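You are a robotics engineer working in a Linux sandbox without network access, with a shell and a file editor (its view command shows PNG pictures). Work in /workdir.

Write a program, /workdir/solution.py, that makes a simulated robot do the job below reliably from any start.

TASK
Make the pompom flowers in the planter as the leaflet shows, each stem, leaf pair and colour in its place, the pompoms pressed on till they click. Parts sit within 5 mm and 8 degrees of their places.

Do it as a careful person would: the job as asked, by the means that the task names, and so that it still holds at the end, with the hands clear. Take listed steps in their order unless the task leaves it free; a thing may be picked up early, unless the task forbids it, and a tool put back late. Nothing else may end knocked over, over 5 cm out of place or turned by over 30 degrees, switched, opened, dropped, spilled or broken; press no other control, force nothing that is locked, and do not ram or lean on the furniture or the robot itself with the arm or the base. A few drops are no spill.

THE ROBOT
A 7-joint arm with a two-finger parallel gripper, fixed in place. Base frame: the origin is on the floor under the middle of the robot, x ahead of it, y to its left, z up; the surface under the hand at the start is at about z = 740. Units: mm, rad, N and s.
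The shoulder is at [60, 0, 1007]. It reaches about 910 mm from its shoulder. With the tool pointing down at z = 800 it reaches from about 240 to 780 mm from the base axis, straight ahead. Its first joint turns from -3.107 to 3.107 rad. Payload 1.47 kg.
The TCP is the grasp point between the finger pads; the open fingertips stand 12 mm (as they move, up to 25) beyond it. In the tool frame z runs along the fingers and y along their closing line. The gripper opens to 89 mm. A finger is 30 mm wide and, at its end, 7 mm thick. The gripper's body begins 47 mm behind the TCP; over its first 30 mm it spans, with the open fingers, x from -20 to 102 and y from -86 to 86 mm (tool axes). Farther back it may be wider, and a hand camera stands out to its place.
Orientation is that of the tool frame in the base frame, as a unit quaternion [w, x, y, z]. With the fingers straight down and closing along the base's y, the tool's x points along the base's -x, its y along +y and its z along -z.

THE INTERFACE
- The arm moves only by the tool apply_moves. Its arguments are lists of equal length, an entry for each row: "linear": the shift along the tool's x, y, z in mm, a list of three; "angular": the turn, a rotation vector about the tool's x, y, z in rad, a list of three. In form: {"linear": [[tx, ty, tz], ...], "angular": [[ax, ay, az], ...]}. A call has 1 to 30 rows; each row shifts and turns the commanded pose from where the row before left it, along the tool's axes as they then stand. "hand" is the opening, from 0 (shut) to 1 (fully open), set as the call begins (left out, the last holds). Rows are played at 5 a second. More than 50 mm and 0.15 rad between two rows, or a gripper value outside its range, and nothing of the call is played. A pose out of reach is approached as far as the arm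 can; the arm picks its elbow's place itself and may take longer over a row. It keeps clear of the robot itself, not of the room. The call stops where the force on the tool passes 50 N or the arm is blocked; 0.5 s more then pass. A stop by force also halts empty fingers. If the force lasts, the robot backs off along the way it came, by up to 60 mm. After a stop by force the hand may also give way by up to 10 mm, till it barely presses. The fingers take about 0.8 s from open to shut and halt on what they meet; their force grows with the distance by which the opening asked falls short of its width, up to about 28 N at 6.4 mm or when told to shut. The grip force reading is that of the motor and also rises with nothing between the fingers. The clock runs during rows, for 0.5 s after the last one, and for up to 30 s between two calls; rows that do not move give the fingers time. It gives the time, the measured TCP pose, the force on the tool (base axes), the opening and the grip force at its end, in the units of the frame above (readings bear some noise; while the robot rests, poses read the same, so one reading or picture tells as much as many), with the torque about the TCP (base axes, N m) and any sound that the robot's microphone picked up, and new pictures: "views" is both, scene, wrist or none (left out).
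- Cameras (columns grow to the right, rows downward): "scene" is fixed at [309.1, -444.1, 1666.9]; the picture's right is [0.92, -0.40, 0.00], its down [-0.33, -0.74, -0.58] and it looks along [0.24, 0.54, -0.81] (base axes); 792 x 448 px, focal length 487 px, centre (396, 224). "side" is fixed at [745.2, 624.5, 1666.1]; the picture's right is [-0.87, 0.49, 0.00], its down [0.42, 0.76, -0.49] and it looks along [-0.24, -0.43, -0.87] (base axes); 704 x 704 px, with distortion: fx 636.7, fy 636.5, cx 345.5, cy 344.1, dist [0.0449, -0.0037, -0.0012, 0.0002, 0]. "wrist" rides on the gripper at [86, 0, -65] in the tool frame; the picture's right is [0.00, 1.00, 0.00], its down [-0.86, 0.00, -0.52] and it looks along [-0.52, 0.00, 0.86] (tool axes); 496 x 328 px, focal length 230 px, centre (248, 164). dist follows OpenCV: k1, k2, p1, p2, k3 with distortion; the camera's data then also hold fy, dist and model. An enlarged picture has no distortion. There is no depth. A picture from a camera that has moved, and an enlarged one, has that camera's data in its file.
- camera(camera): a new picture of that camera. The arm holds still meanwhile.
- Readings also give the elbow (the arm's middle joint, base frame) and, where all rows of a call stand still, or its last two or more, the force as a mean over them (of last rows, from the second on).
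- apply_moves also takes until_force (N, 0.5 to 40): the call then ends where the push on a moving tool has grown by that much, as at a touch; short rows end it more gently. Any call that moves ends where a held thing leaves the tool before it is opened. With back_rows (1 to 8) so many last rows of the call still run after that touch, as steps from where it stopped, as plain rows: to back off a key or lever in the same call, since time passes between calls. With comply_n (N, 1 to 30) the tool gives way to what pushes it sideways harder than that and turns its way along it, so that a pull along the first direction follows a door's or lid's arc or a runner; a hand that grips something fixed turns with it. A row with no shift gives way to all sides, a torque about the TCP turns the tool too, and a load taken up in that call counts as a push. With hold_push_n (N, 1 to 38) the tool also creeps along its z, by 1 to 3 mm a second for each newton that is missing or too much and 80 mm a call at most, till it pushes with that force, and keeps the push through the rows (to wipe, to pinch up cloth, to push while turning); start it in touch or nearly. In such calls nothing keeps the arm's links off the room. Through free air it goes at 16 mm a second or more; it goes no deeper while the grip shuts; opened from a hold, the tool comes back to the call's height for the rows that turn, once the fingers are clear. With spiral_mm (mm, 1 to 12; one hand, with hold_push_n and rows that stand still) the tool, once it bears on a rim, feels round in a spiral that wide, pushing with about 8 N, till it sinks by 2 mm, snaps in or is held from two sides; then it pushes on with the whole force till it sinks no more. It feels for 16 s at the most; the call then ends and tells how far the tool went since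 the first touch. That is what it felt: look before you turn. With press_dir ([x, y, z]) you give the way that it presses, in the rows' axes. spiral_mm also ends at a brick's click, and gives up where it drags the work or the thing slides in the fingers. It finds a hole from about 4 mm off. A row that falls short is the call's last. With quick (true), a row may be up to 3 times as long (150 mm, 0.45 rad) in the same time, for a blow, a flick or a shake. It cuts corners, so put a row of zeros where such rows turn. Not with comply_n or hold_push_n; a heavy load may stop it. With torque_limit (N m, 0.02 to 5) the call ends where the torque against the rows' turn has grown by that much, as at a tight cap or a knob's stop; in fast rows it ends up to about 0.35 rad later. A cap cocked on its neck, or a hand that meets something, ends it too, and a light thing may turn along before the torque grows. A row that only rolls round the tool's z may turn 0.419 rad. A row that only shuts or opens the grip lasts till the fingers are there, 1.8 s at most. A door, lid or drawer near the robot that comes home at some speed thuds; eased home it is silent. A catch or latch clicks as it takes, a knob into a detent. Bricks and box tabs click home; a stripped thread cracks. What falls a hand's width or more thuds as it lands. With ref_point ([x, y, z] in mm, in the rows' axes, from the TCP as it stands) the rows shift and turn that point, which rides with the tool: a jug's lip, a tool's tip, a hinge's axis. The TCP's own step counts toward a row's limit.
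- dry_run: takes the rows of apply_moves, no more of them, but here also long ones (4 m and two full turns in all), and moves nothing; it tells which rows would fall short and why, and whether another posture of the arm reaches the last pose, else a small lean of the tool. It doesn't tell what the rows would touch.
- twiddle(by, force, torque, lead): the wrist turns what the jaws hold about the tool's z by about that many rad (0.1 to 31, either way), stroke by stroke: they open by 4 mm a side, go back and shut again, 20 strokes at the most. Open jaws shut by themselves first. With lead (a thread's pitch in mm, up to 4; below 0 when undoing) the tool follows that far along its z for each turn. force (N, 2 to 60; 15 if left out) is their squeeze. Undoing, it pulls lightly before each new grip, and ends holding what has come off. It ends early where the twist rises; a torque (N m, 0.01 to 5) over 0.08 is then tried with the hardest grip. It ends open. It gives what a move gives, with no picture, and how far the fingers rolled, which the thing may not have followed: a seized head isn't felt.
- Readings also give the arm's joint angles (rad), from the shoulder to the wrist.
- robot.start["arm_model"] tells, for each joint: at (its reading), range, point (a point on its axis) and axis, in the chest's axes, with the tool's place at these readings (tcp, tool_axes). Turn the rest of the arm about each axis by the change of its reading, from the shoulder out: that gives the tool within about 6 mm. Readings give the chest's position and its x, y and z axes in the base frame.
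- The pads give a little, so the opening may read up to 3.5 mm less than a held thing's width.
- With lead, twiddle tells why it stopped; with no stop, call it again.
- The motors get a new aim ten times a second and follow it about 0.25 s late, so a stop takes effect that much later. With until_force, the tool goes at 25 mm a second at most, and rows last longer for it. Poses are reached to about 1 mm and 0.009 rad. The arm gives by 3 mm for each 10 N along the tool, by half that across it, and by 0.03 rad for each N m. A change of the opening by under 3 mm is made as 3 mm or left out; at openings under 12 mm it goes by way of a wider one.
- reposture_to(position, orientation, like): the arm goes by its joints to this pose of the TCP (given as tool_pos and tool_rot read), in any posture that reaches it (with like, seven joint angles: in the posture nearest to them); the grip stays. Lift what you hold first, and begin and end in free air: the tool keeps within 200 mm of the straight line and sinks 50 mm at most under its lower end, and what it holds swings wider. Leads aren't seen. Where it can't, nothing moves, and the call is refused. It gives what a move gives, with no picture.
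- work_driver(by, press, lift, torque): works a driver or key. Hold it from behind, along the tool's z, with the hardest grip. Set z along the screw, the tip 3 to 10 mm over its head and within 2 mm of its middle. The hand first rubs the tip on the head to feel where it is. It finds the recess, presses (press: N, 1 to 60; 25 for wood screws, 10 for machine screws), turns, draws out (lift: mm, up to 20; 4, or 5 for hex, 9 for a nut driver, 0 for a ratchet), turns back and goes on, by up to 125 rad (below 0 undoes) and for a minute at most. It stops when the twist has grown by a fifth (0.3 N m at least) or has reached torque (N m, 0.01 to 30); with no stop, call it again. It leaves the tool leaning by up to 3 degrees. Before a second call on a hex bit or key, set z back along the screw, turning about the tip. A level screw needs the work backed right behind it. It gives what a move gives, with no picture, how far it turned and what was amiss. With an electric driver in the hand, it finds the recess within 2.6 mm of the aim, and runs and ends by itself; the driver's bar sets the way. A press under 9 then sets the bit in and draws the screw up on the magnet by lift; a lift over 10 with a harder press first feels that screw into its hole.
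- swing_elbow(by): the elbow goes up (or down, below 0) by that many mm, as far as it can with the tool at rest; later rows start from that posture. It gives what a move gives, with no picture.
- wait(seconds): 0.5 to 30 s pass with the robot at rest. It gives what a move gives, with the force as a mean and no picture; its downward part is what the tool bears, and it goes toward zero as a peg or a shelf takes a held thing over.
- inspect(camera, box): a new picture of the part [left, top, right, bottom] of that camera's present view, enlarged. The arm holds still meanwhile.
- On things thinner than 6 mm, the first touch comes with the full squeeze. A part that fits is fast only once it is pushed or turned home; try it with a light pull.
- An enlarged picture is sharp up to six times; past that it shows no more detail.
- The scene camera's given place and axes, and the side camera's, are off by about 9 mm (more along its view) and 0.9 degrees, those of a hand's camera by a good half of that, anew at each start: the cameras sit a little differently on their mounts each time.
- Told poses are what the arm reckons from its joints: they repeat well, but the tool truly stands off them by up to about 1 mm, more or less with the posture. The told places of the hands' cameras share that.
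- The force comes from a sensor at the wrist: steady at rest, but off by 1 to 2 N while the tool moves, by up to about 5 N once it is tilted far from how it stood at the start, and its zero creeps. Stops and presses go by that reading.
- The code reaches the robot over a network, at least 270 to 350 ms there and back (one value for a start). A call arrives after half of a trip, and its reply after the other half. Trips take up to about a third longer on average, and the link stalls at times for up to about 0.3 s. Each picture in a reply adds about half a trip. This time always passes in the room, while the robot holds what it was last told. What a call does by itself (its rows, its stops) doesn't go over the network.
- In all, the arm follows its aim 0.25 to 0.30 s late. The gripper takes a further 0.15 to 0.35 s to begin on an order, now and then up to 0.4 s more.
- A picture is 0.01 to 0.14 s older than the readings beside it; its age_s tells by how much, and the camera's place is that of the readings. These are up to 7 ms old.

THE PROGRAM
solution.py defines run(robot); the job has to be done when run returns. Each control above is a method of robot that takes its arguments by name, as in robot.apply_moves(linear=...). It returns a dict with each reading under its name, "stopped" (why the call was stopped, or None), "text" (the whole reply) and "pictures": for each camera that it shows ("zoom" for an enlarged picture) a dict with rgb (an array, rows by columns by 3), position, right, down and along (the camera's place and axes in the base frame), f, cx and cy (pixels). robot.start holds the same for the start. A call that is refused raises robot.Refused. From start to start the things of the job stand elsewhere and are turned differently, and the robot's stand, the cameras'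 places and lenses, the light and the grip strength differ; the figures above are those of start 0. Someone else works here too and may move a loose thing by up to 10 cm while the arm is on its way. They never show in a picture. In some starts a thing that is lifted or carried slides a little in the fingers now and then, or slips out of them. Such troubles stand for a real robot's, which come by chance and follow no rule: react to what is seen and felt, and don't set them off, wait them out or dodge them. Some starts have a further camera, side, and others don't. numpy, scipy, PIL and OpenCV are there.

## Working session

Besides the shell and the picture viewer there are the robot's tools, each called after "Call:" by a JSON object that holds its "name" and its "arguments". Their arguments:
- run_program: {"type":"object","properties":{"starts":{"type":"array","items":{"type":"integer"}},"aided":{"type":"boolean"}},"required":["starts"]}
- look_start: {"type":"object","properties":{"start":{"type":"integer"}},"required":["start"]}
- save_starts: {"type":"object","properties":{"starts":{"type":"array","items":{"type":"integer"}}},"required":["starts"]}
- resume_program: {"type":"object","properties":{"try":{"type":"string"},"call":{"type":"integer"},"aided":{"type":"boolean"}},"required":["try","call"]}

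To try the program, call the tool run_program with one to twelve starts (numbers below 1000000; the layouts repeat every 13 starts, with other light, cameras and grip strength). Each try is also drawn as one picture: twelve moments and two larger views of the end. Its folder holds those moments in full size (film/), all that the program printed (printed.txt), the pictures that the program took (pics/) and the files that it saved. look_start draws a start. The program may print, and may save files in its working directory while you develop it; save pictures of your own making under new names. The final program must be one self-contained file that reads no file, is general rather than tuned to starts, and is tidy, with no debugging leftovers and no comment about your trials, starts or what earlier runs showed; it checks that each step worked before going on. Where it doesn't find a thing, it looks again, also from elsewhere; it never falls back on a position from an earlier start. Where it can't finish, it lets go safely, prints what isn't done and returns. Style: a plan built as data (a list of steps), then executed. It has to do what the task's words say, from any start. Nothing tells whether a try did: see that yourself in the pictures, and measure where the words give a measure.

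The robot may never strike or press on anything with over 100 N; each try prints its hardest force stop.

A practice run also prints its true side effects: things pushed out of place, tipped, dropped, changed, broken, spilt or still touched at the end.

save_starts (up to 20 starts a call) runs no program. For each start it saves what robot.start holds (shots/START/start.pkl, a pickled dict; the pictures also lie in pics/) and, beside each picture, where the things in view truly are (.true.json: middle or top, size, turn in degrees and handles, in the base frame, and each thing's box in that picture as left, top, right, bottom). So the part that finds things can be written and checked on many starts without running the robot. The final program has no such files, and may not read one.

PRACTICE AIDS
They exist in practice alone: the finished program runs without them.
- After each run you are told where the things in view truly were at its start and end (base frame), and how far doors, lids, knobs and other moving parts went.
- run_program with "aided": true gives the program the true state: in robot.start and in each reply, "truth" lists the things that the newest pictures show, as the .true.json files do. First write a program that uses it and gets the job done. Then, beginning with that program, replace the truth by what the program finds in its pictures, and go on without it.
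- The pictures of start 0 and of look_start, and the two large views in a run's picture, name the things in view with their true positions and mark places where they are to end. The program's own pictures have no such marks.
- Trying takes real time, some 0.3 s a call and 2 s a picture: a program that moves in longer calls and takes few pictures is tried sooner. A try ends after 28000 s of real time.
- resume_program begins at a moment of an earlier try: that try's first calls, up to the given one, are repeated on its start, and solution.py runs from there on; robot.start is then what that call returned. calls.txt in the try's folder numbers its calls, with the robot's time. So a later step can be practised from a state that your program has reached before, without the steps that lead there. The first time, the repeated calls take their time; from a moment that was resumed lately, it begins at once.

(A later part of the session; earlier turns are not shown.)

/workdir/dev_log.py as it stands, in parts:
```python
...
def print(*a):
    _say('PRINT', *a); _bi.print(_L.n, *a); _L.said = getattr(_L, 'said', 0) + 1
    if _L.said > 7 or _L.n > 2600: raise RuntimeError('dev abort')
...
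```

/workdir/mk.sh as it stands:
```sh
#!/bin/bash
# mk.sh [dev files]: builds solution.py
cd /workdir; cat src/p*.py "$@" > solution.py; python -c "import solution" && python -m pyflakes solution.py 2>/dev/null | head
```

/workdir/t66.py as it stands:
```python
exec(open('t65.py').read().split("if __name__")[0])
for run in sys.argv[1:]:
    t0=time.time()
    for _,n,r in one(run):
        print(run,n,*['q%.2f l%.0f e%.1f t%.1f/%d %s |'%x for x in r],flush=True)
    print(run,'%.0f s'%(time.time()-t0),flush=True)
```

```bash
cd /workdir && timeout 200 python t66.py 029_start159 2>&1 | cut -c1-120; ./mk.sh; wc -l solution.py; awk 'length>120' solution.py; grep -n "open(\|import " solution.py; cp solution.py final_candidate_2.py
```

```text
029_start159 77 q0.92 l54 e0.5 t0.4/0  | q0.92 l54 e0.5 t0.4/0  |
029_start159 120 q0.90 l105 e1.0 t1.2/1  | q0.90 l105 e1.0 t1.2/1  |
029_start159 242 q0.86 l100 e1.2 t0.8/0  | q0.86 l100 e1.2 t0.8/0  |
029_start159 375 q0.84 l154 e1.1 t0.5/0  | q0.84 l154 e1.1 t0.5/0  |
029_start159 405 q0.73 l111 e0.6 t0.1/1  | q0.73 l111 e0.6 t0.1/1  |
029_start159 578 q0.72 l246 e1.1 t0.8/0  | q0.72 l246 e1.1 t0.8/0  |
029_start159 757 q0.74 l226 e1.0 t0.8/0  | q0.74 l226 e1.0 t0.8/0  |
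029_start159 3 s
2330 solution.py
6:from collections import Counter
7:from dataclasses import dataclass, replace
8:from functools import cache, cached_property
9:from itertools import accumulate, combinations, cycle, product
11:import cv2
12:import numpy as np
13:from scipy import ndimage
14:from scipy.optimize import least_squares
15:from scipy.spatial.transform import Rotation
```

Call:
{"name": "run_program", "arguments": {"starts": [200,201,202,203,204,205,206,207,208,209,210,211], "aided": false}}

```text
start 200: the program ran to its end; ended at 2462 s after 940 calls; force stops 0; side effects: none; picture: runs/030_start200/film.png
truly, at the start (base frame, mm): wooden planter middle [538.0, -8.0, 765.0], turned -167.0 degrees; medium stem middle [572.0, 314.0, 807.0], turned -89.0 degrees; leaf pair middle [621.0, 489.0, 751.0], turned 105.0 degrees; long stem middle [740.0, 317.0, 823.0], turned -89.0 degrees; leaf pair middle [610.0, 401.0, 756.0], turned 45.0 degrees; short stem middle [684.0, 316.0, 790.0], turned -89.0 degrees; long stem middle [516.0, 312.0, 823.0], turned -89.0 degrees; leaf pair middle [589.0, 240.0, 749.0], turned 18.0 degrees; medium stem middle [628.0, 315.0, 807.0], turned -89.0 degrees; leaf pair middle [523.0, 453.0, 756.0], turned -92.0 degrees; pompom head middle [618.0, -307.0, 766.0], turned -147.0 degrees; pompom head middle [543.0, -194.0, 766.0], turned 8.0 degrees; pompom head middle [749.0, -167.0, 766.0], turned -95.0 degrees; pompom head middle [626.0, -205.0, 766.0], turned -127.0 degrees; pompom head middle [734.0, -268.0, 766.0], turned 37.0 degrees; pompom board middle [605.0, -224.0, 750.0], turned -90.0 degrees
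truly, at the end (base frame, mm): wooden planter middle [538.0, -8.0, 765.0], turned -167.0 degrees; medium stem middle [658.0, 20.0, 827.0], turned -124.0 degrees; leaf pair middle [477.0, -22.0, 847.0], turned 157.0 degrees; long stem middle [477.0, -23.0, 843.0], turned 10.0 degrees; leaf pair middle [417.0, -37.0, 834.0], turned -133.0 degrees; short stem middle [538.0, -8.0, 810.0], turned -110.0 degrees; long stem middle [598.0, 6.0, 843.0], turned -122.0 degrees; leaf pair middle [598.0, 6.0, 847.0], turned -21.0 degrees; medium stem middle [417.0, -37.0, 827.0], turned -121.0 degrees; leaf pair middle [658.0, 20.0, 834.0], turned -135.0 degrees; pompom head middle [658.0, 20.0, 895.0], turned -119.0 degrees; pompom head middle [598.0, 6.0, 928.0], turned 55.0 degrees; pompom head middle [538.0, -8.0, 862.0], turned -86.0 degrees; pompom head middle [477.0, -22.0, 928.0], turned -69.0 degrees; pompom head middle [417.0, -37.0, 895.0], turned 35.0 degrees
All five flowers are built.

start 201: the program ran to its end; ended at 2305 s after 927 calls; force stops 0; side effects: none; picture: runs/030_start201/film.png
truly, at the start (base frame, mm): wooden planter middle [531.0, 50.0, 765.0], turned 54.0 degrees; medium stem middle [565.0, 291.0, 807.0], turned -86.0 degrees; leaf pair middle [580.0, 439.0, 756.0], turned 134.0 degrees; long stem middle [733.0, 304.0, 823.0], turned -86.0 degrees; leaf pair middle [492.0, 407.0, 756.0], turned 73.0 degrees; short stem middle [677.0, 299.0, 790.0], turned -86.0 degrees; long stem middle [509.0, 287.0, 823.0], turned -86.0 degrees; leaf pair middle [520.0, 322.0, 756.0], turned 7.0 degrees; medium stem middle [621.0, 295.0, 807.0], turned -86.0 degrees; leaf pair middle [735.0, 376.0, 756.0], turned 176.0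 degrees; pompom head middle [592.0, -224.0, 766.0], turned -16.0 degrees; pompom head middle [708.0, -94.0, 761.0], turned 177.0 degrees; pompom head middle [656.0, -292.0, 766.0], turned -169.0 degrees; pompom head middle [731.0, -218.0, 766.0], turned -21.0 degrees; pompom head middle [513.0, -390.0, 761.0], turned 172.0 degrees; stem board middle [617.0, 355.0, 754.0], turned -86.0 degrees
truly, at the end (base frame, mm): wooden planter middle [531.0, 50.0, 765.0], turned 54.0 degrees; medium stem middle [604.0, 150.0, 827.0], turned -104.0 degrees; leaf pair middle [568.0, 100.0, 847.0], turned 18.0 degrees; long stem middle [494.0, 0.0, 843.0], turned -107.0 degrees; leaf pair middle [457.0, -50.0, 834.0], turned 90.0 degrees; short stem middle [531.0, 50.0, 810.0], turned -126.0 degrees; long stem middle [568.0, 100.0, 843.0], turned -107.0 degrees; leaf pair middle [604.0, 150.0, 834.0], turned -92.0 degrees; medium stem middle [457.0, -50.0, 827.0], turned -124.0 degrees; leaf pair middle [494.0, 0.0, 847.0], turned 17.0 degrees; pompom head middle [604.0, 150.0, 895.0], turned 28.0 degrees; pompom head middle [568.0, 100.0, 928.0], turned 111.0 degrees; pompom head middle [531.0, 50.0, 862.0], turned -101.0 degrees; pompom head middle [494.0, 0.0, 928.0], turned -33.0 degrees; pompom head middle [457.0, -50.0, 895.0], turned 129.0 degrees
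orange pompom at hole 5: stopped on the way: stopped in row 20: the held thing left the tool; the commanded pose is now the measured one
All five flowers are built.

start 202: the program ran to its end; ended at 2778 s after 1116 calls; force stops 0; side effects: none; picture: runs/030_start202/film.png
truly, at the start (base frame, mm): wooden planter middle [497.0, 33.0, 765.0], turned 173.0 degrees; medium stem middle [556.0, 306.0, 807.0], turned -80.0 degrees; leaf pair middle [543.0, 359.0, 756.0], turned -10.0 degrees; long stem middle [721.0, 337.0, 823.0], turned -80.0 degrees; leaf pair middle [612.0, 442.0, 756.0], turned -126.0 degrees; short stem middle [666.0, 327.0, 790.0], turned -80.0 degrees; long stem middle [501.0, 296.0, 823.0], turned -80.0 degrees; leaf pair middle [499.0, 451.0, 756.0], turned -89.0 degrees; medium stem middle [611.0, 317.0, 807.0], turned -80.0 degrees; leaf pair middle [673.0, 271.0, 750.0], turned 35.0 degrees; pompom head middle [749.0, -201.0, 766.0], turned 98.0 degrees; pompom head middle [488.0, -299.0, 766.0], turned 143.0 degrees; pompom head middle [778.0, -55.0, 761.0], turned 108.0 degrees; pompom head middle [609.0, -246.0, 766.0], turned 148.0 degrees; pompom head middle [627.0, -449.0, 761.0], turned 145.0 degrees; stem board middle [600.0, 376.0, 754.0], turned -80.0 degrees
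truly, at the end (base frame, mm): wooden planter middle [497.0, 32.0, 765.0], turned 173.0 degrees; medium stem middle [374.0, 48.0, 827.0], turned -95.0 degrees; leaf pair middle [374.0, 48.0, 834.0], turned 28.0 degrees; long stem middle [559.0, 24.0, 843.0], turned -97.0 degrees; leaf pair middle [436.0, 40.0, 847.0], turned -40.0 degrees; short stem middle [497.0, 32.0, 810.0], turned -56.0 degrees; long stem middle [436.0, 40.0, 843.0], turned -119.0 degrees; leaf pair middle [558.0, 24.0, 847.0], turned 139.0 degrees; medium stem middle [620.0, 16.0, 827.0], turned -96.0 degrees; leaf pair middle [620.0, 16.0, 834.0], turned -152.0 degrees; pompom head middle [374.0, 48.0, 895.0], turned 68.0 degrees; pompom head middle [436.0, 40.0, 928.0], turned 167.0 degrees; pompom head middle [497.0, 32.0, 862.0], turned 58.0 degrees; pompom head middle [558.0, 24.0, 928.0], turned -159.0 degrees; pompom head middle [620.0, 16.0, 895.0], turned -63.0 degrees
short stem at hole 3: stopped on the way: stopped in row 9: the held thing left the tool; the commanded pose is now the measured one
yellow pompom at hole 1: stopped on the way: stopped in row 4: the held thing left the tool; the commanded pose is now the measured one
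yellow pompom at hole 1: fell short of a pose
All five flowers are built.

start 203: the program ran to its end; ended at 2759 s after 1112 calls; force stops 0; side effects: none; picture: runs/030_start203/film.png
truly, at the start (base frame, mm): wooden planter middle [552.0, 70.0, 765.0], turned -56.0 degrees; medium stem middle [548.0, 301.0, 807.0], turned -87.0 degrees; leaf pair middle [703.0, 463.0, 756.0], turned -123.0 degrees; long stem middle [716.0, 308.0, 823.0], turned -87.0 degrees; leaf pair middle [623.0, 435.0, 756.0], turned 15.0 degrees; short stem middle [660.0, 306.0, 790.0], turned -87.0 degrees; long stem middle [493.0, 298.0, 823.0], turned -87.0 degrees; leaf pair middle [582.0, 370.0, 756.0], turned 122.0 degrees; medium stem middle [604.0, 303.0, 807.0], turned -87.0 degrees; leaf pair middle [516.0, 433.0, 756.0], turned 94.0 degrees; pompom head middle [730.0, -73.0, 761.0], turned -166.0 degrees; pompom head middle [603.0, -271.0, 766.0], turned 142.0 degrees; pompom head middle [542.0, -106.0, 761.0], turned -135.0 degrees; pompom head middle [374.0, -349.0, 761.0], turned 157.0 degrees; pompom head middle [555.0, -463.0, 761.0], turned 112.0 degrees; pompom board middle [621.0, -244.0, 750.0], turned -90.0 degrees
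truly, at the end (base frame, mm): wooden planter middle [551.0, 68.0, 765.0], turned -56.0 degrees; medium stem middle [481.0, 170.0, 827.0], turned -76.0 degrees; leaf pair middle [586.0, 17.0, 847.0], turned 89.0 degrees; long stem middle [586.0, 17.0, 843.0], turned -103.0 degrees; leaf pair middle [516.0, 119.0, 847.0], turned 88.0 degrees; short stem middle [551.0, 68.0, 810.0], turned -110.0 degrees; long stem middle [516.0, 119.0, 843.0], turned -103.0 degrees; leaf pair middle [481.0, 170.0, 834.0], turned -20.0 degrees; medium stem middle [621.0, -34.0, 827.0], turned -122.0 degrees; leaf pair middle [621.0, -34.0, 834.0], turned -21.0 degrees; pompom head middle [481.0, 170.0, 895.0], turned -131.0 degrees; pompom head middle [516.0, 119.0, 928.0], turned -174.0 degrees; pompom head middle [551.0, 68.0, 862.0], turned 84.0 degrees; pompom head middle [586.0, 17.0, 928.0], turned -131.0 degrees; pompom head middle [621.0, -34.0, 895.0], turned 58.0 degrees
orange pompom at hole 5: the orange pompom doesn't go on
All five flowers are built.

start 204: the program ran to its end; ended at 2061 s after 835 calls; force stops 0; side effects: none; picture: runs/030_start204/film.png
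truly, at the start (base frame, mm): wooden planter middle [536.0, -3.0, 765.0], turned 152.0 degrees; medium stem middle [554.0, 206.0, 807.0], turned -87.0 degrees; leaf pair middle [557.0, 127.0, 749.0], turned -172.0 degrees; long stem middle [722.0, 216.0, 823.0], turned -87.0 degrees; leaf pair middle [640.0, 387.0, 752.0], turned -69.0 degrees; short stem middle [666.0, 213.0, 790.0], turned -87.0 degrees; long stem middle [498.0, 203.0, 823.0], turned -87.0 degrees; leaf pair middle [532.0, 369.0, 756.0], turned 95.0 degrees; medium stem middle [610.0, 210.0, 807.0], turned -87.0 degrees; leaf pair middle [732.0, 346.0, 756.0], turned -153.0 degrees; pompom head middle [517.0, -338.0, 766.0], turned -41.0 degrees; pompom head middle [574.0, -169.0, 761.0], turned 172.0 degrees; pompom head middle [632.0, -402.0, 766.0], turned -24.0 degrees; pompom head middle [791.0, -343.0, 760.0], turned -18.0 degrees; pompom head middle [501.0, -437.0, 766.0], turned 135.0 degrees; pompom board middle [565.0, -377.0, 750.0], turned -96.0 degrees
truly, at the end (base frame, mm): wooden planter middle [536.0, -3.0, 765.0], turned 152.0 degrees; medium stem middle [427.0, 55.0, 827.0], turned -94.0 degrees; leaf pair middle [646.0, -62.0, 834.0], turned -172.0 degrees; long stem middle [591.0, -32.0, 843.0], turned -120.0 degrees; leaf pair middle [591.0, -32.0, 847.0], turned 116.0 degrees; short stem middle [536.0, -3.0, 810.0], turned -114.0 degrees; long stem middle [482.0, 26.0, 843.0], turned -98.0 degrees; leaf pair middle [427.0, 55.0, 834.0], turned 7.0 degrees; medium stem middle [646.0, -61.0, 827.0], turned -115.0 degrees; leaf pair middle [482.0, 26.0, 847.0], turned 116.0 degrees; pompom head middle [427.0, 55.0, 895.0], turned -69.0 degrees; pompom head middle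 [482.0, 26.0, 928.0], turned 37.0 degrees; pompom head middle [536.0, -3.0, 862.0], turned 39.0 degrees; pompom head middle [591.0, -32.0, 928.0], turned 97.0 degrees; pompom head middle [646.0, -61.0, 895.0], turned 127.0 degrees
All five flowers are built.

start 205: the program ran to its end; ended at 2317 s after 895 calls; force stops 0; side effects: none; picture: runs/030_start205/film.png
truly, at the start (base frame, mm): wooden planter middle [567.0, 20.0, 765.0], turned -145.0 degrees; medium stem middle [564.0, 222.0, 807.0], turned -82.0 degrees; leaf pair middle [635.0, 294.0, 756.0], turned 17.0 degrees; long stem middle [730.0, 246.0, 823.0], turned -82.0 degrees; leaf pair middle [622.0, 360.0, 756.0], turned -148.0 degrees; short stem middle [675.0, 238.0, 790.0], turned -82.0 degrees; long stem middle [508.0, 213.0, 823.0], turned -82.0 degrees; leaf pair middle [556.0, 279.0, 756.0], turned 143.0 degrees; medium stem middle [619.0, 230.0, 807.0], turned -82.0 degrees; leaf pair middle [746.0, 327.0, 756.0], turned -27.0 degrees; pompom head middle [687.0, -279.0, 766.0], turned 37.0 degrees; pompom head middle [541.0, -275.0, 766.0], turned 103.0 degrees; pompom head middle [462.0, -355.0, 766.0], turned 30.0 degrees; pompom head middle [560.0, -89.0, 761.0], turned -16.0 degrees; pompom head middle [589.0, -367.0, 766.0], turned -165.0 degrees
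truly, at the end (base frame, mm): wooden planter middle [567.0, 20.0, 765.0], turned -145.0 degrees; medium stem middle [669.0, 91.0, 827.0], turned -98.0 degrees; leaf pair middle [618.0, 55.0, 847.0], turned 0.0 degrees; long stem middle [516.0, -15.0, 843.0], turned -102.0 degrees; leaf pair middle [465.0, -50.0, 834.0], turned -107.0 degrees; short stem middle [567.0, 20.0, 810.0], turned -113.0 degrees; long stem middle [618.0, 55.0, 843.0], turned -101.0 degrees; leaf pair middle [668.0, 91.0, 834.0], turned 70.0 degrees; medium stem middle [465.0, -50.0, 827.0], turned -118.0 degrees; leaf pair middle [516.0, -15.0, 847.0], turned 179.0 degrees; pompom head middle [669.0, 91.0, 895.0], turned 72.0 degrees; pompom head middle [618.0, 55.0, 928.0], turned 82.0 degrees; pompom head middle [567.0, 20.0, 862.0], turned 74.0 degrees; pompom head middle [516.0, -15.0, 928.0], turned 66.0 degrees; pompom head middle [465.0, -50.0, 895.0], turned -70.0 degrees
leaf pair at hole 5: stopped on the way: stopped in row 4: the held thing left the tool; the commanded pose is now the measured one
All five flowers are built.

start 206: the program ran to its end; ended at 2926 s after 1143 calls; force stops 0; side effects: none; picture: runs/030_start206/film.png
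truly, at the start (base frame, mm): wooden planter middle [564.0, 19.0, 765.0], turned -174.0 degrees; medium stem middle [550.0, 307.0, 807.0], turned -90.0 degrees; leaf pair middle [563.0, 237.0, 749.0], turned -178.0 degrees; long stem middle [718.0, 307.0, 823.0], turned -90.0 degrees; leaf pair middle [764.0, 402.0, 750.0], turned 71.0 degrees; short stem middle [662.0, 307.0, 790.0], turned -90.0 degrees; long stem middle [494.0, 306.0, 823.0], turned -90.0 degrees; leaf pair middle [565.0, 492.0, 749.0], turned -154.0 degrees; medium stem middle [606.0, 307.0, 807.0], turned -90.0 degrees; leaf pair middle [474.0, 422.0, 756.0], turned 101.0 degrees; pompom head middle [405.0, -368.0, 760.0], turned -157.0 degrees; pompom head middle [694.0, -214.0, 766.0], turned -94.0 degrees; pompom head middle [518.0, -144.0, 766.0], turned 170.0 degrees; pompom head middle [619.0, -226.0, 766.0], turned 27.0 degrees; pompom head middle [699.0, -132.0, 766.0], turned 175.0 degrees
truly, at the end (base frame, mm): wooden planter middle [564.0, 19.0, 765.0], turned -174.0 degrees; medium stem middle [688.0, 32.0, 827.0], turned -128.0 degrees; leaf pair middle [441.0, 5.0, 834.0], turned -139.0 degrees; long stem middle [503.0, 12.0, 843.0], turned -107.0 degrees; leaf pair middle [626.0, 26.0, 847.0], turned 152.0 degrees; short stem middle [564.0, 19.0, 810.0], turned -118.0 degrees; long stem middle [626.0, 26.0, 843.0], turned -130.0 degrees; leaf pair middle [503.0, 12.0, 847.0], turned 152.0 degrees; medium stem middle [441.0, 5.0, 827.0], turned -128.0 degrees; leaf pair middle [688.0, 32.0, 834.0], turned 41.0 degrees; pompom head middle [688.0, 32.0, 895.0], turned 14.0 degrees; pompom head middle [626.0, 26.0, 928.0], turned 175.0 degrees; pompom head middle [564.0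, 19.0, 862.0], turned -148.0 degrees; pompom head middle [503.0, 12.0, 928.0], turned 85.0 degrees; pompom head middle [441.0, 5.0, 895.0], turned 167.0 degrees
leaf pair at hole 2: stopped on the way: stopped in row 12: the held thing left the tool; the commanded pose is now the measured one
pink pompom at hole 2: the pink pompom isn't where it was
All five flowers are built.

start 207: the program ran to its end; ended at 2208 s after 870 calls; force stops 0; side effects: none; picture: runs/030_start207/film.png
truly, at the start (base frame, mm): wooden planter middle [582.0, 31.0, 765.0], turned 154.0 degrees; medium stem middle [549.0, 202.0, 807.0], turned -89.0 degrees; leaf pair middle [519.0, 272.0, 756.0], turned -107.0 degrees; long stem middle [717.0, 204.0, 823.0], turned -89.0 degrees; leaf pair middle [671.0, 333.0, 756.0], turned 103.0 degrees; short stem middle [661.0, 204.0, 790.0], turned -89.0 degrees; long stem middle [493.0, 202.0, 823.0], turned -89.0 degrees; leaf pair middle [678.0, 273.0, 756.0], turned 174.0 degrees; medium stem middle [605.0, 203.0, 807.0], turned -89.0 degrees; leaf pair middle [493.0, 366.0, 756.0], turned -172.0 degrees; pompom head middle [626.0, -433.0, 766.0], turned 12.0 degrees; pompom head middle [492.0, -246.0, 766.0], turned 153.0 degrees; pompom head middle [686.0, -319.0, 766.0], turned -83.0 degrees; pompom head middle [749.0, -319.0, 766.0], turned -89.0 degrees; pompom head middle [561.0, -546.0, 761.0], turned -156.0 degrees; pompom board middle [616.0, -340.0, 750.0], turned -90.0 degrees
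truly, at the end (base frame, mm): wooden planter middle [582.0, 31.0, 765.0], turned 154.0 degrees; medium stem middle [470.0, 84.0, 827.0], turned -90.0 degrees; leaf pair middle [469.0, 84.0, 834.0], turned -169.0 degrees; long stem middle [637.0, 4.0, 843.0], turned -116.0 degrees; leaf pair middle [637.0, 4.0, 847.0], turned -60.0 degrees; short stem middle [581.0, 31.0, 810.0], turned -101.0 degrees; long stem middle [526.0, 58.0, 843.0], turned -116.0 degrees; leaf pair middle [525.0, 58.0, 847.0], turned 119.0 degrees; medium stem middle [693.0, -23.0, 827.0], turned -113.0 degrees; leaf pair middle [693.0, -23.0, 834.0], turned -169.0 degrees; pompom head middle [470.0, 84.0, 895.0], turned 25.0 degrees; pompom head middle [526.0, 58.0, 928.0], turned -176.0 degrees; pompom head middle [581.0, 31.0, 862.0], turned -5.0 degrees; pompom head middle [637.0, 4.0, 928.0], turned -55.0 degrees; pompom head middle [693.0, -23.0, 895.0], turned 179.0 degrees
yellow pompom at hole 1: the yellow pompom isn't where it was
All five flowers are built.

start 208: the program ran to its end; ended at 2722 s after 1067 calls; force stops 0; side effects: none; picture: runs/030_start208/film.png
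truly, at the start (base frame, mm): wooden planter middle [526.0, 86.0, 765.0], turned 122.0 degrees; medium stem middle [562.0, 318.0, 807.0], turned -94.0 degrees; leaf pair middle [743.0, 449.0, 756.0], turned 7.0 degrees; long stem middle [729.0, 307.0, 823.0], turned -94.0 degrees; leaf pair middle [692.0, 345.0, 756.0], turned -2.0 degrees; short stem middle [673.0, 311.0, 790.0], turned -94.0 degrees; long stem middle [506.0, 322.0, 823.0], turned -94.0 degrees; leaf pair middle [665.0, 451.0, 756.0], turned -125.0 degrees; medium stem middle [618.0, 314.0, 807.0], turned -94.0 degrees; leaf pair middle [532.0, 476.0, 756.0], turned 65.0 degrees; pompom head middle [628.0, -302.0, 766.0], turned -179.0 degrees; pompom head middle [493.0, -206.0, 766.0], turned -6.0 degrees; pompom head middle [570.0, -257.0, 766.0], turned 18.0 degrees; pompom head middle [663.0, -204.0, 766.0], turned 95.0 degrees; pompom head middle [707.0, -302.0, 766.0], turned -151.0 degrees
truly, at the end (base frame, mm): wooden planter middle [526.0, 86.0, 765.0], turned 122.0 degrees; medium stem middle [459.0, 191.0, 827.0], turned -104.0 degrees; leaf pair middle [559.0, 34.0, 847.0], turned 86.0 degrees; long stem middle [559.0, 34.0, 843.0], turned -105.0 degrees; leaf pair middle [592.0, -18.0, 834.0], turned -22.0 degrees; short stem middle [526.0, 87.0, 810.0], turned -99.0 degrees; long stem middle [493.0, 139.0, 843.0], turned -102.0 degrees; leaf pair middle [493.0, 139.0, 847.0], turned 89.0 degrees; medium stem middle [592.0, -18.0, 827.0], turned -125.0 degrees; leaf pair middle [459.0, 191.0, 834.0], turned 155.0 degrees; pompom head middle [459.0, 191.0, 895.0], turned -82.0 degrees; pompom head middle [493.0, 139.0, 928.0], turned -143.0 degrees; pompom head middle [526.0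, 87.0, 862.0], turned 40.0 degrees; pompom head middle [559.0, 34.0, 928.0], turned 112.0 degrees; pompom head middle [592.0, -18.0, 895.0], turned -76.0 degrees
leaf pair at hole 4: stopped on the way: stopped in row 8: the held thing left the tool; the commanded pose is now the measured one
pink pompom at hole 2: stopped on the way: stopped in row 11: the held thing left the tool; the commanded pose is now the measured one
All five flowers are built.

start 209: the program ran to its end; ended at 3137 s after 1216 calls; force stops 0; side effects: none; picture: runs/030_start209/film.png
truly, at the start (base frame, mm): wooden planter middle [573.0, -73.0, 765.0], turned 21.0 degrees; medium stem middle [566.0, 232.0, 807.0], turned -90.0 degrees; leaf pair middle [649.0, 302.0, 755.0], turned 166.0 degrees; long stem middle [734.0, 231.0, 823.0], turned -90.0 degrees; leaf pair middle [648.0, 160.0, 749.0], turned -176.0 degrees; short stem middle [678.0, 231.0, 790.0], turned -90.0 degrees; long stem middle [510.0, 232.0, 823.0], turned -90.0 degrees; leaf pair middle [584.0, 379.0, 756.0], turned 94.0 degrees; medium stem middle [622.0, 231.0, 807.0], turned -90.0 degrees; leaf pair middle [506.0, 300.0, 756.0], turned 28.0 degrees; pompom head middle [571.0, -395.0, 766.0], turned -156.0 degrees; pompom head middle [706.0, -429.0, 766.0], turned 89.0 degrees; pompom head middle [673.0, -248.0, 766.0], turned -77.0 degrees; pompom head middle [615.0, -305.0, 766.0], turned -39.0 degrees; pompom head middle [467.0, -421.0, 766.0], turned -141.0 degrees
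truly, at the end (base frame, mm): wooden planter middle [573.0, -73.0, 765.0], turned 21.0 degrees; medium stem middle [688.0, -28.0, 827.0], turned -111.0 degrees; leaf pair middle [515.0, -96.0, 847.0], turned 165.0 degrees; long stem middle [515.0, -96.0, 843.0], turned -3.0 degrees; leaf pair middle [457.0, -118.0, 834.0], turned 57.0 degrees; short stem middle [573.0, -73.0, 810.0], turned -107.0 degrees; long stem middle [631.0, -50.0, 843.0], turned -137.0 degrees; leaf pair middle [631.0, -50.0, 847.0], turned -13.0 degrees; medium stem middle [457.0, -118.0, 827.0], turned -135.0 degrees; leaf pair middle [688.0, -28.0, 834.0], turned -123.0 degrees; pompom head middle [688.0, -28.0, 895.0], turned -153.0 degrees; pompom head middle [631.0, -50.0, 928.0], turned 141.0 degrees; pompom head middle [573.0, -73.0, 862.0], turned -91.0 degrees; pompom head middle [515.0, -96.0, 928.0], turned -122.0 degrees; pompom head middle [457.0, -118.0, 895.0], turned 93.0 degrees
leaf pair at hole 5: stopped on the way: stopped in row 3: the held thing left the tool; the commanded pose is now the measured one
yellow pompom at hole 1: the yellow pompom has rolled in the fingers
orange pompom at hole 5: the orange pompom has rolled in the fingers
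All five flowers are built.

start 210: the program ran to its end; ended at 1431 s after 645 calls; force stops 0; side effects: none; picture: runs/030_start210/film.png
truly, at the start (base frame, mm): wooden planter middle [511.0, 6.0, 765.0], turned 128.0 degrees; medium stem middle [567.0, 252.0, 807.0], turned -90.0 degrees; leaf pair middle [555.0, 385.0, 756.0], turned -142.0 degrees; long stem middle [735.0, 252.0, 823.0], turned -90.0 degrees; leaf pair middle [739.0, 413.0, 756.0], turned 168.0 degrees; short stem middle [679.0, 252.0, 790.0], turned -90.0 degrees; long stem middle [511.0, 252.0, 823.0], turned -90.0 degrees; leaf pair middle [636.0, 351.0, 756.0], turned -126.0 degrees; medium stem middle [623.0, 252.0, 807.0], turned -90.0 degrees; leaf pair middle [466.0, 425.0, 750.0], turned 146.0 degrees; pompom head middle [623.0, -245.0, 766.0], turned 110.0 degrees; pompom head middle [657.0, -350.0, 767.0], turned 68.0 degrees; pompom head middle [723.0, -207.0, 766.0], turned 170.0 degrees; pompom head middle [531.0, -198.0, 766.0], turned -178.0 degrees; pompom head middle [521.0, -294.0, 766.0], turned -112.0 degrees; stem board middle [623.0, 312.0, 754.0], turned -90.0 degrees
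truly, at the end (base frame, mm): wooden planter middle [511.0, 6.0, 765.0], turned 127.0 degrees; medium stem middle [436.0, 104.0, 827.0], turned -105.0 degrees; leaf pair middle [474.0, 55.0, 848.0], turned 93.0 degrees; long stem middle [549.0, -44.0, 843.0], turned -104.0 degrees; leaf pair middle [549.0, -44.0, 848.0], turned -88.0 degrees; short stem middle [511.0, 6.0, 810.0], turned -118.0 degrees; long stem middle [473.0, 55.0, 843.0], turned -109.0 degrees; leaf pair middle [436.0, 104.0, 834.0], turned 162.0 degrees; medium stem middle [587.0, -93.0, 827.0], turned -109.0 degrees; leaf pair middle [586.0, -93.0, 834.0], turned -17.0 degrees; pompom head middle [623.0, -245.0, 766.0], turned 110.0 degrees; pompom head middle [657.0, -350.0, 767.0], turned 68.0 degrees; pompom head middle [511.0, 6.0, 862.0], turned -172.0 degrees; pompom head middle [531.0, -198.0, 766.0], turned -178.0 degrees; pompom head middle [521.0, -294.0, 766.0], turned -112.0 degrees
leaf pair at hole 1: stopped on the way: stopped in row 4: the held thing left the tool; the commanded pose is now the measured one
checking the row: fell short of a pose
checking the row: fell short of a pose
checking the row: fell short of a pose
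checking the row: fell short of a pose
checking the row: fell short of a pose
checking the row: fell short of a pose
checking the row: fell short of a pose
checking the row: fell short of a pose
Not done: yellow pompom at hole 1, orange pompom at hole 5, pink pompom at hole 2, red pompom at hole 4

start 211: the program ran to its end; ended at 2268 s after 898 calls; force stops 0; side effects: none; picture: runs/030_start211/film.png
truly, at the start (base frame, mm): wooden planter middle [568.0, 73.0, 765.0], turned -12.0 degrees; medium stem middle [550.0, 351.0, 807.0], turned -90.0 degrees; leaf pair middle [738.0, 425.0, 756.0], turned -155.0 degrees; long stem middle [718.0, 352.0, 823.0], turned -90.0 degrees; leaf pair middle [574.0, 509.0, 756.0], turned -101.0 degrees; short stem middle [662.0, 352.0, 790.0], turned -90.0 degrees; long stem middle [494.0, 351.0, 823.0], turned -90.0 degrees; leaf pair middle [601.0, 425.0, 756.0], turned 86.0 degrees; medium stem middle [606.0, 351.0, 807.0], turned -90.0 degrees; leaf pair middle [506.0, 496.0, 756.0], turned 91.0 degrees; pompom head middle [604.0, -79.0, 766.0], turned -136.0 degrees; pompom head middle [495.0, -158.0, 766.0], turned 93.0 degrees; pompom head middle [590.0, -208.0, 766.0], turned 106.0 degrees; pompom head middle [693.0, -106.0, 766.0], turned 180.0 degrees; pompom head middle [728.0, -229.0, 766.0], turned -101.0 degrees
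truly, at the end (base frame, mm): wooden planter middle [568.0, 73.0, 765.0], turned -12.0 degrees; medium stem middle [447.0, 99.0, 827.0], turned -102.0 degrees; leaf pair middle [507.0, 86.0, 847.0], turned 131.0 degrees; long stem middle [629.0, 60.0, 843.0], turned -126.0 degrees; leaf pair middle [689.0, 47.0, 834.0], turned 23.0 degrees; short stem middle [568.0, 73.0, 810.0], turned -114.0 degrees; long stem middle [507.0, 86.0, 843.0], turned -128.0 degrees; leaf pair middle [628.0, 60.0, 847.0], turned -47.0 degrees; medium stem middle [689.0, 46.0, 827.0], turned -123.0 degrees; leaf pair middle [447.0, 99.0, 834.0], turned 22.0 degrees; pompom head middle [447.0, 99.0, 895.0], turned -173.0 degrees; pompom head middle [507.0, 86.0, 928.0], turned 100.0 degrees; pompom head middle [568.0, 73.0, 862.0], turned 134.0 degrees; pompom head middle [629.0, 60.0, 928.0], turned 147.0 degrees; pompom head middle [689.0, 46.0, 895.0], turned -115.0 degrees
All five flowers are built.
```

```bash
cd /workdir; ls runs/030_start210; wc -l runs/030_start210/calls.txt; tail -70 runs/030_start210/calls.txt | cut -c1-220; sed -n 100,190p src/p2_arm.py
```

```text
calls.txt
film
film.png
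pics
printed.txt
solution.py
645 runs/030_start210/calls.txt
576 1346.3 s swing_elbow
577 1347.5 s apply_moves
578 1351.1 s apply_moves
579 1351.4 s inspect
580 1353.8 s apply_moves
581 1354.9 s apply_moves
582 1355.9 s apply_moves
583 1358.8 s apply_moves
584 1360.5 s apply_moves
585 1361.5 s apply_moves
586 1364.7 s apply_moves
587 1365.0 s inspect
588 1370.8 s apply_moves
589 1371.1 s inspect
590 1373.1 s apply_moves
591 1374.6 s apply_moves
592 1375.6 s apply_moves
593 1376.6 s apply_moves
594 1377.6 s apply_moves
595 1379.0 s apply_moves
596 1380.1 s apply_moves
597 1381.2 s apply_moves
598 1382.2 s apply_moves
599 1383.2 s apply_moves
600 1384.2 s apply_moves
601 1385.2 s apply_moves
602 1386.2 s apply_moves
603 1387.3 s apply_moves
604 1388.3 s apply_moves
605 1389.3 s apply_moves
606 1390.4 s apply_moves
607 1391.5 s apply_moves
608 1392.5 s apply_moves
609 1393.5 s apply_moves
610 1394.5 s apply_moves
611 1395.6 s apply_moves
612 1396.6 s apply_moves
613 1397.6 s apply_moves
614 1398.7 s apply_moves
615 1399.7 s apply_moves
616 1400.7 s apply_moves
617 1401.7 s apply_moves
618 1402.8 s apply_moves
619 1403.8 s apply_moves
620 1404.8 s apply_moves
621 1405.9 s apply_moves
622 1406.9 s apply_moves
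623 1407.9 s apply_moves
624 1408.9 s apply_moves
625 1410.0 s apply_moves
626 1411.0 s apply_moves
627 1412.0 s apply_moves
628 1413.1 s apply_moves
629 1414.1 s apply_moves
630 1415.1 s apply_moves
631 1416.1 s apply_moves
632 1417.2 s apply_moves
633 1418.2 s apply_moves
634 1419.2 s apply_moves
635 1420.3 s apply_moves
636 1421.3 s apply_moves
637 1422.3 s apply_moves
638 1423.4 s apply_moves
639 1424.5 s apply_moves
640 1425.5 s apply_moves
641 1426.5 s apply_moves
642 1427.5 s apply_moves
643 1428.5 s apply_moves
644 1429.5 s apply_moves
645 1430.5 s apply_moves
        postures = np.linspace(a, b, int(rows) + 3)[1:-1]
        return self.kinematics.forward(postures)[0], postures

    def posture(self):
        """The elbow-up posture nearest to the present one, with the upper arm the usual way round."""
        q = self.joints.copy()
        if abs(q[2]) > np.pi / 2:
            q[:3] = wrap(q[0] + np.pi), -q[1], wrap(q[2] + np.pi)
        return self.kinematics.inverse(self.pose, q)[0][0]

    def way_to(self, target):
        """Poses that lead to the target with room to spare: over everything, unless the target is near.
        A load is carried no higher than need be, so that it can't fall far."""
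        goal, good = self.kinematics.inverse(target)
        if not good[0]:
            raise Trouble("a pose is out of reach")
        here, goal = self.posture(), goal[0]
        ends = np.array([self.pose, target])
        room = self.gaps(ends, np.array([here, goal]))
        high = SKY + (ends[:, 2, 3] - self.lowest(ends)).max()
        near = norm((target - self.pose)[:2, 3]) < 60 and np.abs(goal - here)[6] < 0.8
        best = (-np.inf, None)
        low = [high - 135, high - 90, high - 45] if len(self.load) else []
        heights = [ends[:, 2, 3].max()] * int(near) + low + [high, high + 50, high + 100, high - 50]
        for retreat, height in product((0, 130), heights):
            up, down = self.climb(self.pose, here, height, retreat), self.climb(target, goal, height, retreat)
            legs = zip(up, self.crossing(up[1][-1], down[1][-1]), down)
            path, postures = (np.concatenate([first[1:], middle, last[::-1]]) for first, middle, last in legs)
            way = np.cumsum(norm(np.diff(path[:, :3, 3], axis=0, prepend=self.pose[None, :3, 3])))
            wanted = np.minimum(40, np.minimum(room[0] + 0.1 * way, room[1] + 0.1 * (way[-1] - way)) - 4)
            gaps = self.gaps(path, postures)
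            spare = (gaps - wanted).min() - 100 * (gaps.min() < min(room.min() - 4, 6))
            best = max(best, (spare, path), key=lambda b: b[0])
            if spare >= 0:
                break
        if best[0] < -60:
            raise Trouble("no clear way")
        return np.concatenate([best[1], [target] * 2])

    def raise_elbow(self):
        """Left to itself the elbow drifts aside, towards the things in the room."""
        elbows = self.kinematics.forward([self.joints, self.posture()])[1][:, 3]
        if norm(elbows[0] - elbows[1]) > 70 and elbows[0, 2] < elbows[1, 2] - 8:
            self.note(self.robot.swing_elbow(by=float(elbows[1, 2] - elbows[0, 2])))

    def follow(self, path):
        """Plays a path through free air. Coming down among things, it feels its way."""
        rising = np.cumprod(np.diff(path[:, 2, 3], prepend=self.pose[2, 3]) > 15) > 0
        free = np.flatnonzero(np.r_[True, rising | (self.lowest(path) > SKY - 25)])[-1]
        for part, options in ((path[:free], {}), (path[free:], {"until_force": 12})):
            if len(part):
                self.raise_elbow()
                if stopped := self.play(part, **options)["stopped"]:
                    raise Trouble("stopped on the way: " + stopped)
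        if norm(self.pose[:3, 3] - path[-1, :3, 3]) > 12:
            raise Trouble("fell short of a pose")

    def travel(self, target):
        """Takes the tool to a pose. An upper arm that has turned over is first stood up and turned back."""
        if abs(self.joints[2]) > 2.0:
            bearing, roll = np.clip(self.posture()[[0, 6]], [-0.7, -2], [0.7, 2])
            home = self.kinematics.forward([bearing, 0, 0, 1.5, 0, 1.64, roll])[0][0]
            self.follow(self.way_to(home))
            self.square_up(home)
        self.follow(self.way_to(target))

    def ease(self, point, target):
        """Brings a point of the tool frame down to 2 mm over the target. The arm ignores corrections
        under a millimetre, so these ride on short steps down."""
        for height, gain in ((8, 1.0), (5, 0.6), (2, 0.5)):
            miss = target + height * UP - apply(self.pose, point)
            if stopped := self.shift(miss * [gain, gain, 1], 5, until_force=6)["stopped"]:
                return stopped
        return None

    def square_up(self, target):
        """Changes to the elbow-up posture at a pose high over the table."""
        x, y, z, w = Rotation.from_matrix(target[:3, :3]).as_quat()
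        like = self.kinematics.inverse(target)[0][0]
        self.note(self.robot.reposture_to(position=target[:3, 3].tolist(), orientation=[w, x, y, z],
                                          like=like.tolist()))


# ---------------------------------------------------------------- pictures

def sample(image, pixels):
    """The image's values at the pixels, interpolated."""
    flat = np.asarray(pixels, np.float32).reshape(-1, 2)
    rows = np.resize(flat, (len(flat) // 1024 + 1, min(max(len(flat), 1), 1024), 2))
    values = cv2.remap(image, rows, None, cv2.INTER_LINEAR, borderMode=cv2.BORDER_REPLICATE)
    return values.reshape(-1, *image.shape[2:])[:len(flat)].reshape(np.shape(pixels)[:-1] + image.shape[2:])
```

View /workdir/runs/030_start210/film.png

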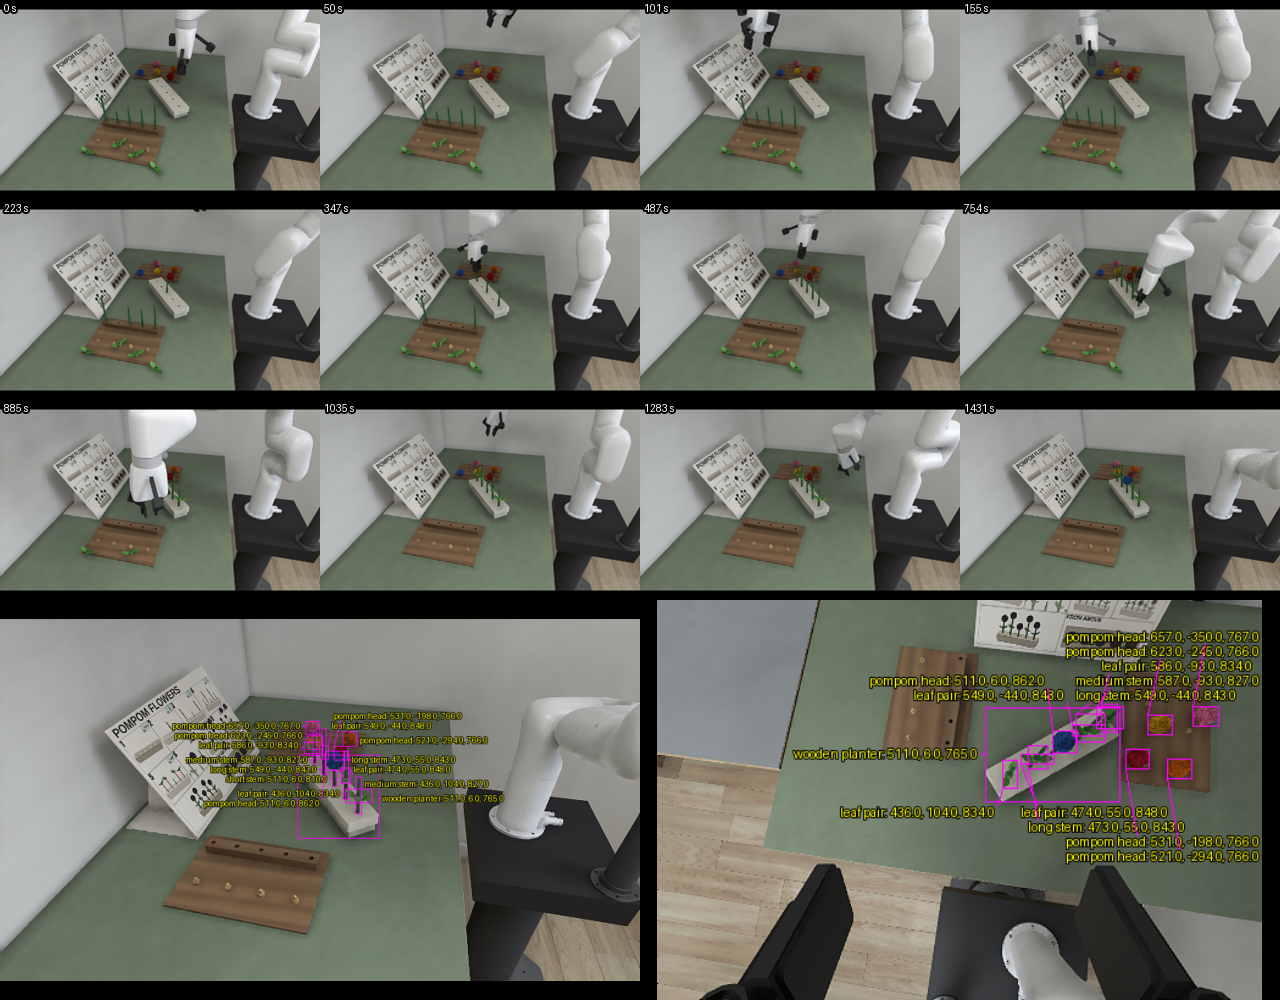

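```bash
cd /workdir && cat > dev_probe.py <<'E'


def run(robot):
    np.set_printoptions(precision=2, suppress=True, linewidth=200)
    import pickle
    pickle.dump({k: v for k, v in robot.start.items() if k != 'pictures'}, open('start.pkl', 'wb'))
    print(robot.start['text'][:900])
    print(list(robot.start))
    r = robot.apply_moves(linear=[[0, 0, 20]], angular=[[0, 0, 0]])
    print(r['text'][:900])
    r = robot.apply_moves(linear=[[0, 0, -20]], angular=[[0, 0, 0]])
    print(r['text'][:900])
    print(robot.dry_run(linear=[[0, 0, -20], [100, 0, 0], [-200, 0, 0]], angular=[[0, 0, 0]] * 3)['text'][:900])
E
./mk.sh dev_probe.py; cat res.py; ls runs/030_start210/pics | tail -8; sed -n 540,576p runs/030_start210/calls.txt | tr '\n' ';'
```

```text
"""res.py RUN N [dev files]: builds solution.py with the state saved at or before call N"""
import sys,subprocess
exec(open('/workdir/lib.py').read())
R=Rec(sys.argv[1]);n=max(k for k in R.states if k<=int(sys.argv[2]))
open('/workdir/dev_state.py','w').write('_STATE = %r\n'%R.states[n])
subprocess.run(['./mk.sh','dev_log.py','dev_state.py']+sys.argv[3:]);print('resume at call',n)
633_wrist.json
633_wrist.png
638_zoom.json
638_zoom.png
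646_zoom.json
646_zoom.png
648_zoom.json
648_zoom.png
540 1229.1 s apply_moves;541 1237.8 s apply_moves;542 1238.0 s inspect;543 1242.5 s apply_moves;544 1246.2 s reposture_to;545 1249.7 s apply_moves;546 1258.4 s apply_moves;547 1258.7 s inspect;548 1264.0 s apply_moves;549 1267.3 s reposture_to;550 1273.8 s apply_moves;551 1275.1 s swing_elbow;552 1282.6 s apply_moves;553 1282.9 s inspect;554 1285.4 s apply_moves;555 1286.4 s apply_moves;556 1290.5 s apply_moves;557 1294.4 s reposture_to;558 1299.7 s apply_moves;559 1305.6 s apply_moves;560 1305.9 s inspect;561 1309.5 s apply_moves;562 1313.1 s reposture_to;563 1315.4 s apply_moves;564 1322.7 s apply_moves;565 1323.0 s inspect;566 1325.8 s apply_moves;567 1326.9 s apply_moves;568 1327.9 s apply_moves;569 1330.2 s apply_moves;570 1331.2 s apply_moves;571 1334.0 s apply_moves;572 1337.6 s apply_moves;573 1341.0 s reposture_to;574 1344.4 s apply_moves;575 1344.7 s camera;576 1346.3 s swing_elbow;
```

Call:
{"name": "resume_program", "arguments": {"try": "030_start210", "call": 591, "aided": false}}

```text
start 210: the program ran to its end; ended at 1377 s after 3 calls; force stops 0; side effects: none; picture: runs/031_start210/film.png
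truly, at the start (base frame, mm): wooden planter middle [511.0, 6.0, 765.0], turned 128.0 degrees; medium stem middle [567.0, 252.0, 807.0], turned -90.0 degrees; leaf pair middle [555.0, 385.0, 756.0], turned -142.0 degrees; long stem middle [735.0, 252.0, 823.0], turned -90.0 degrees; leaf pair middle [739.0, 413.0, 756.0], turned 168.0 degrees; short stem middle [679.0, 252.0, 790.0], turned -90.0 degrees; long stem middle [511.0, 252.0, 823.0], turned -90.0 degrees; leaf pair middle [636.0, 351.0, 756.0], turned -126.0 degrees; medium stem middle [623.0, 252.0, 807.0], turned -90.0 degrees; leaf pair middle [466.0, 425.0, 750.0], turned 146.0 degrees; pompom head middle [623.0, -245.0, 766.0], turned 110.0 degrees; pompom head middle [657.0, -350.0, 767.0], turned 68.0 degrees; pompom head middle [723.0, -207.0, 766.0], turned 170.0 degrees; pompom head middle [531.0, -198.0, 766.0], turned -178.0 degrees; pompom head middle [521.0, -294.0, 766.0], turned -112.0 degrees; stem board middle [623.0, 312.0, 754.0], turned -90.0 degrees
truly, at the end (base frame, mm): wooden planter middle [511.0, 6.0, 765.0], turned 127.0 degrees; medium stem middle [436.0, 104.0, 827.0], turned -105.0 degrees; leaf pair middle [474.0, 55.0, 848.0], turned 93.0 degrees; long stem middle [549.0, -44.0, 843.0], turned -104.0 degrees; leaf pair middle [549.0, -44.0, 848.0], turned -88.0 degrees; short stem middle [511.0, 6.0, 810.0], turned -118.0 degrees; long stem middle [473.0, 55.0, 843.0], turned -109.0 degrees; leaf pair middle [436.0, 104.0, 834.0], turned 162.0 degrees; medium stem middle [587.0, -93.0, 827.0], turned -109.0 degrees; leaf pair middle [586.0, -93.0, 834.0], turned -17.0 degrees; pompom head middle [623.0, -245.0, 766.0], turned 110.0 degrees; pompom head middle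 [657.0, -350.0, 767.0], turned 68.0 degrees; pompom head middle [511.0, 6.0, 862.0], turned -172.0 degrees; pompom head middle [531.0, -198.0, 766.0], turned -178.0 degrees; pompom head middle [521.0, -294.0, 766.0], turned -112.0 degrees
t: 1374.6
tool_pos: [259.0, 172.0, 1318.4]
tool_rot: [-0.033, 0.941, 0.06, 0.332]
wrist_force: [-0.5, 0.1, -0.3]
mean force: [-0.42, 0.01, -0.28]
wrist_torque: [-0.02, -0.02, -0.02]
opening: 68.3
gripper_force: 0.0
joint angles: [1.799, 1.311, -3.061, 1.792, 1.059, 2.236, -0.583]
elbow: [2.8, 263.8, 1133.1]
joints allow a turn about the tool's z of: [3.491, 0.0]
chest position: [-0.2, -0.1, 1006.7]
chest axes: [[1.0, 0.0, 0.0], [0.0, 1.0, 0.0], [0.0, 0.0, 1.0]]
['stopped', 'text', 't', 'tool_pos', 'tool_rot', 'wrist_force', 'mean force', 'wrist_torque', 'opening', 'gripper_force', 'joint angles', 'elbow', "joints allow a turn about the tool's z of", 'chest position', 'chest axes', 'pictures', 'arm_model']
t: 1375.6
tool_pos: [271.8, 174.4, 1302.9]
tool_rot: [-0.033, 0.941, 0.06, 0.331]
wrist_force: [-0.4, 0.0, 0.1]
wrist_torque: [0.0, 0.0, 0.0]
opening: 68.3
gripper_force: 0.1
joint angles: [1.815, 1.353, -3.021, 1.857, 1.061, 2.189, -0.579]
elbow: [-1.0, 267.9, 1121.0]
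joints allow a turn about the tool's z of: [3.665, 0.0]
chest position: [-0.2, -0.1, 1006.7]
chest axes: [[1.0, 0.0, 0.0], [0.0, 1.0, 0.0], [0.0, 0.0, 1.0]]
t: 1376.6
tool_pos: [258.6, 171.5, 1318.6]
tool_rot: [-0.033, 0.941, 0.06, 0.332]
wrist_force: [0.3, -0.4, -0.1]
wrist_torque: [0.03, 0.08, 0.03]
opening: 68.3
gripper_force: 0.0
joint angles: [1.801, 1.309, -3.06, 1.791, 1.056, 2.236, -0.583]
elbow: [3.0, 263.2, 1134.2]
joints allow a turn about the tool's z of: [3.491, 0.0]
chest position: [-0.2, -0.1, 1006.7]
chest axes: [[1.0, 0.0, 0.0], [0.0, 1.0, 0.0], [0.0, 0.0, 1.0]]
would fall short: row 1, 3 (row 1: the arm would meet the robot's body; short by 20.0 mm and 0.0 rad; another posture of the arm reaches the last pose)
```

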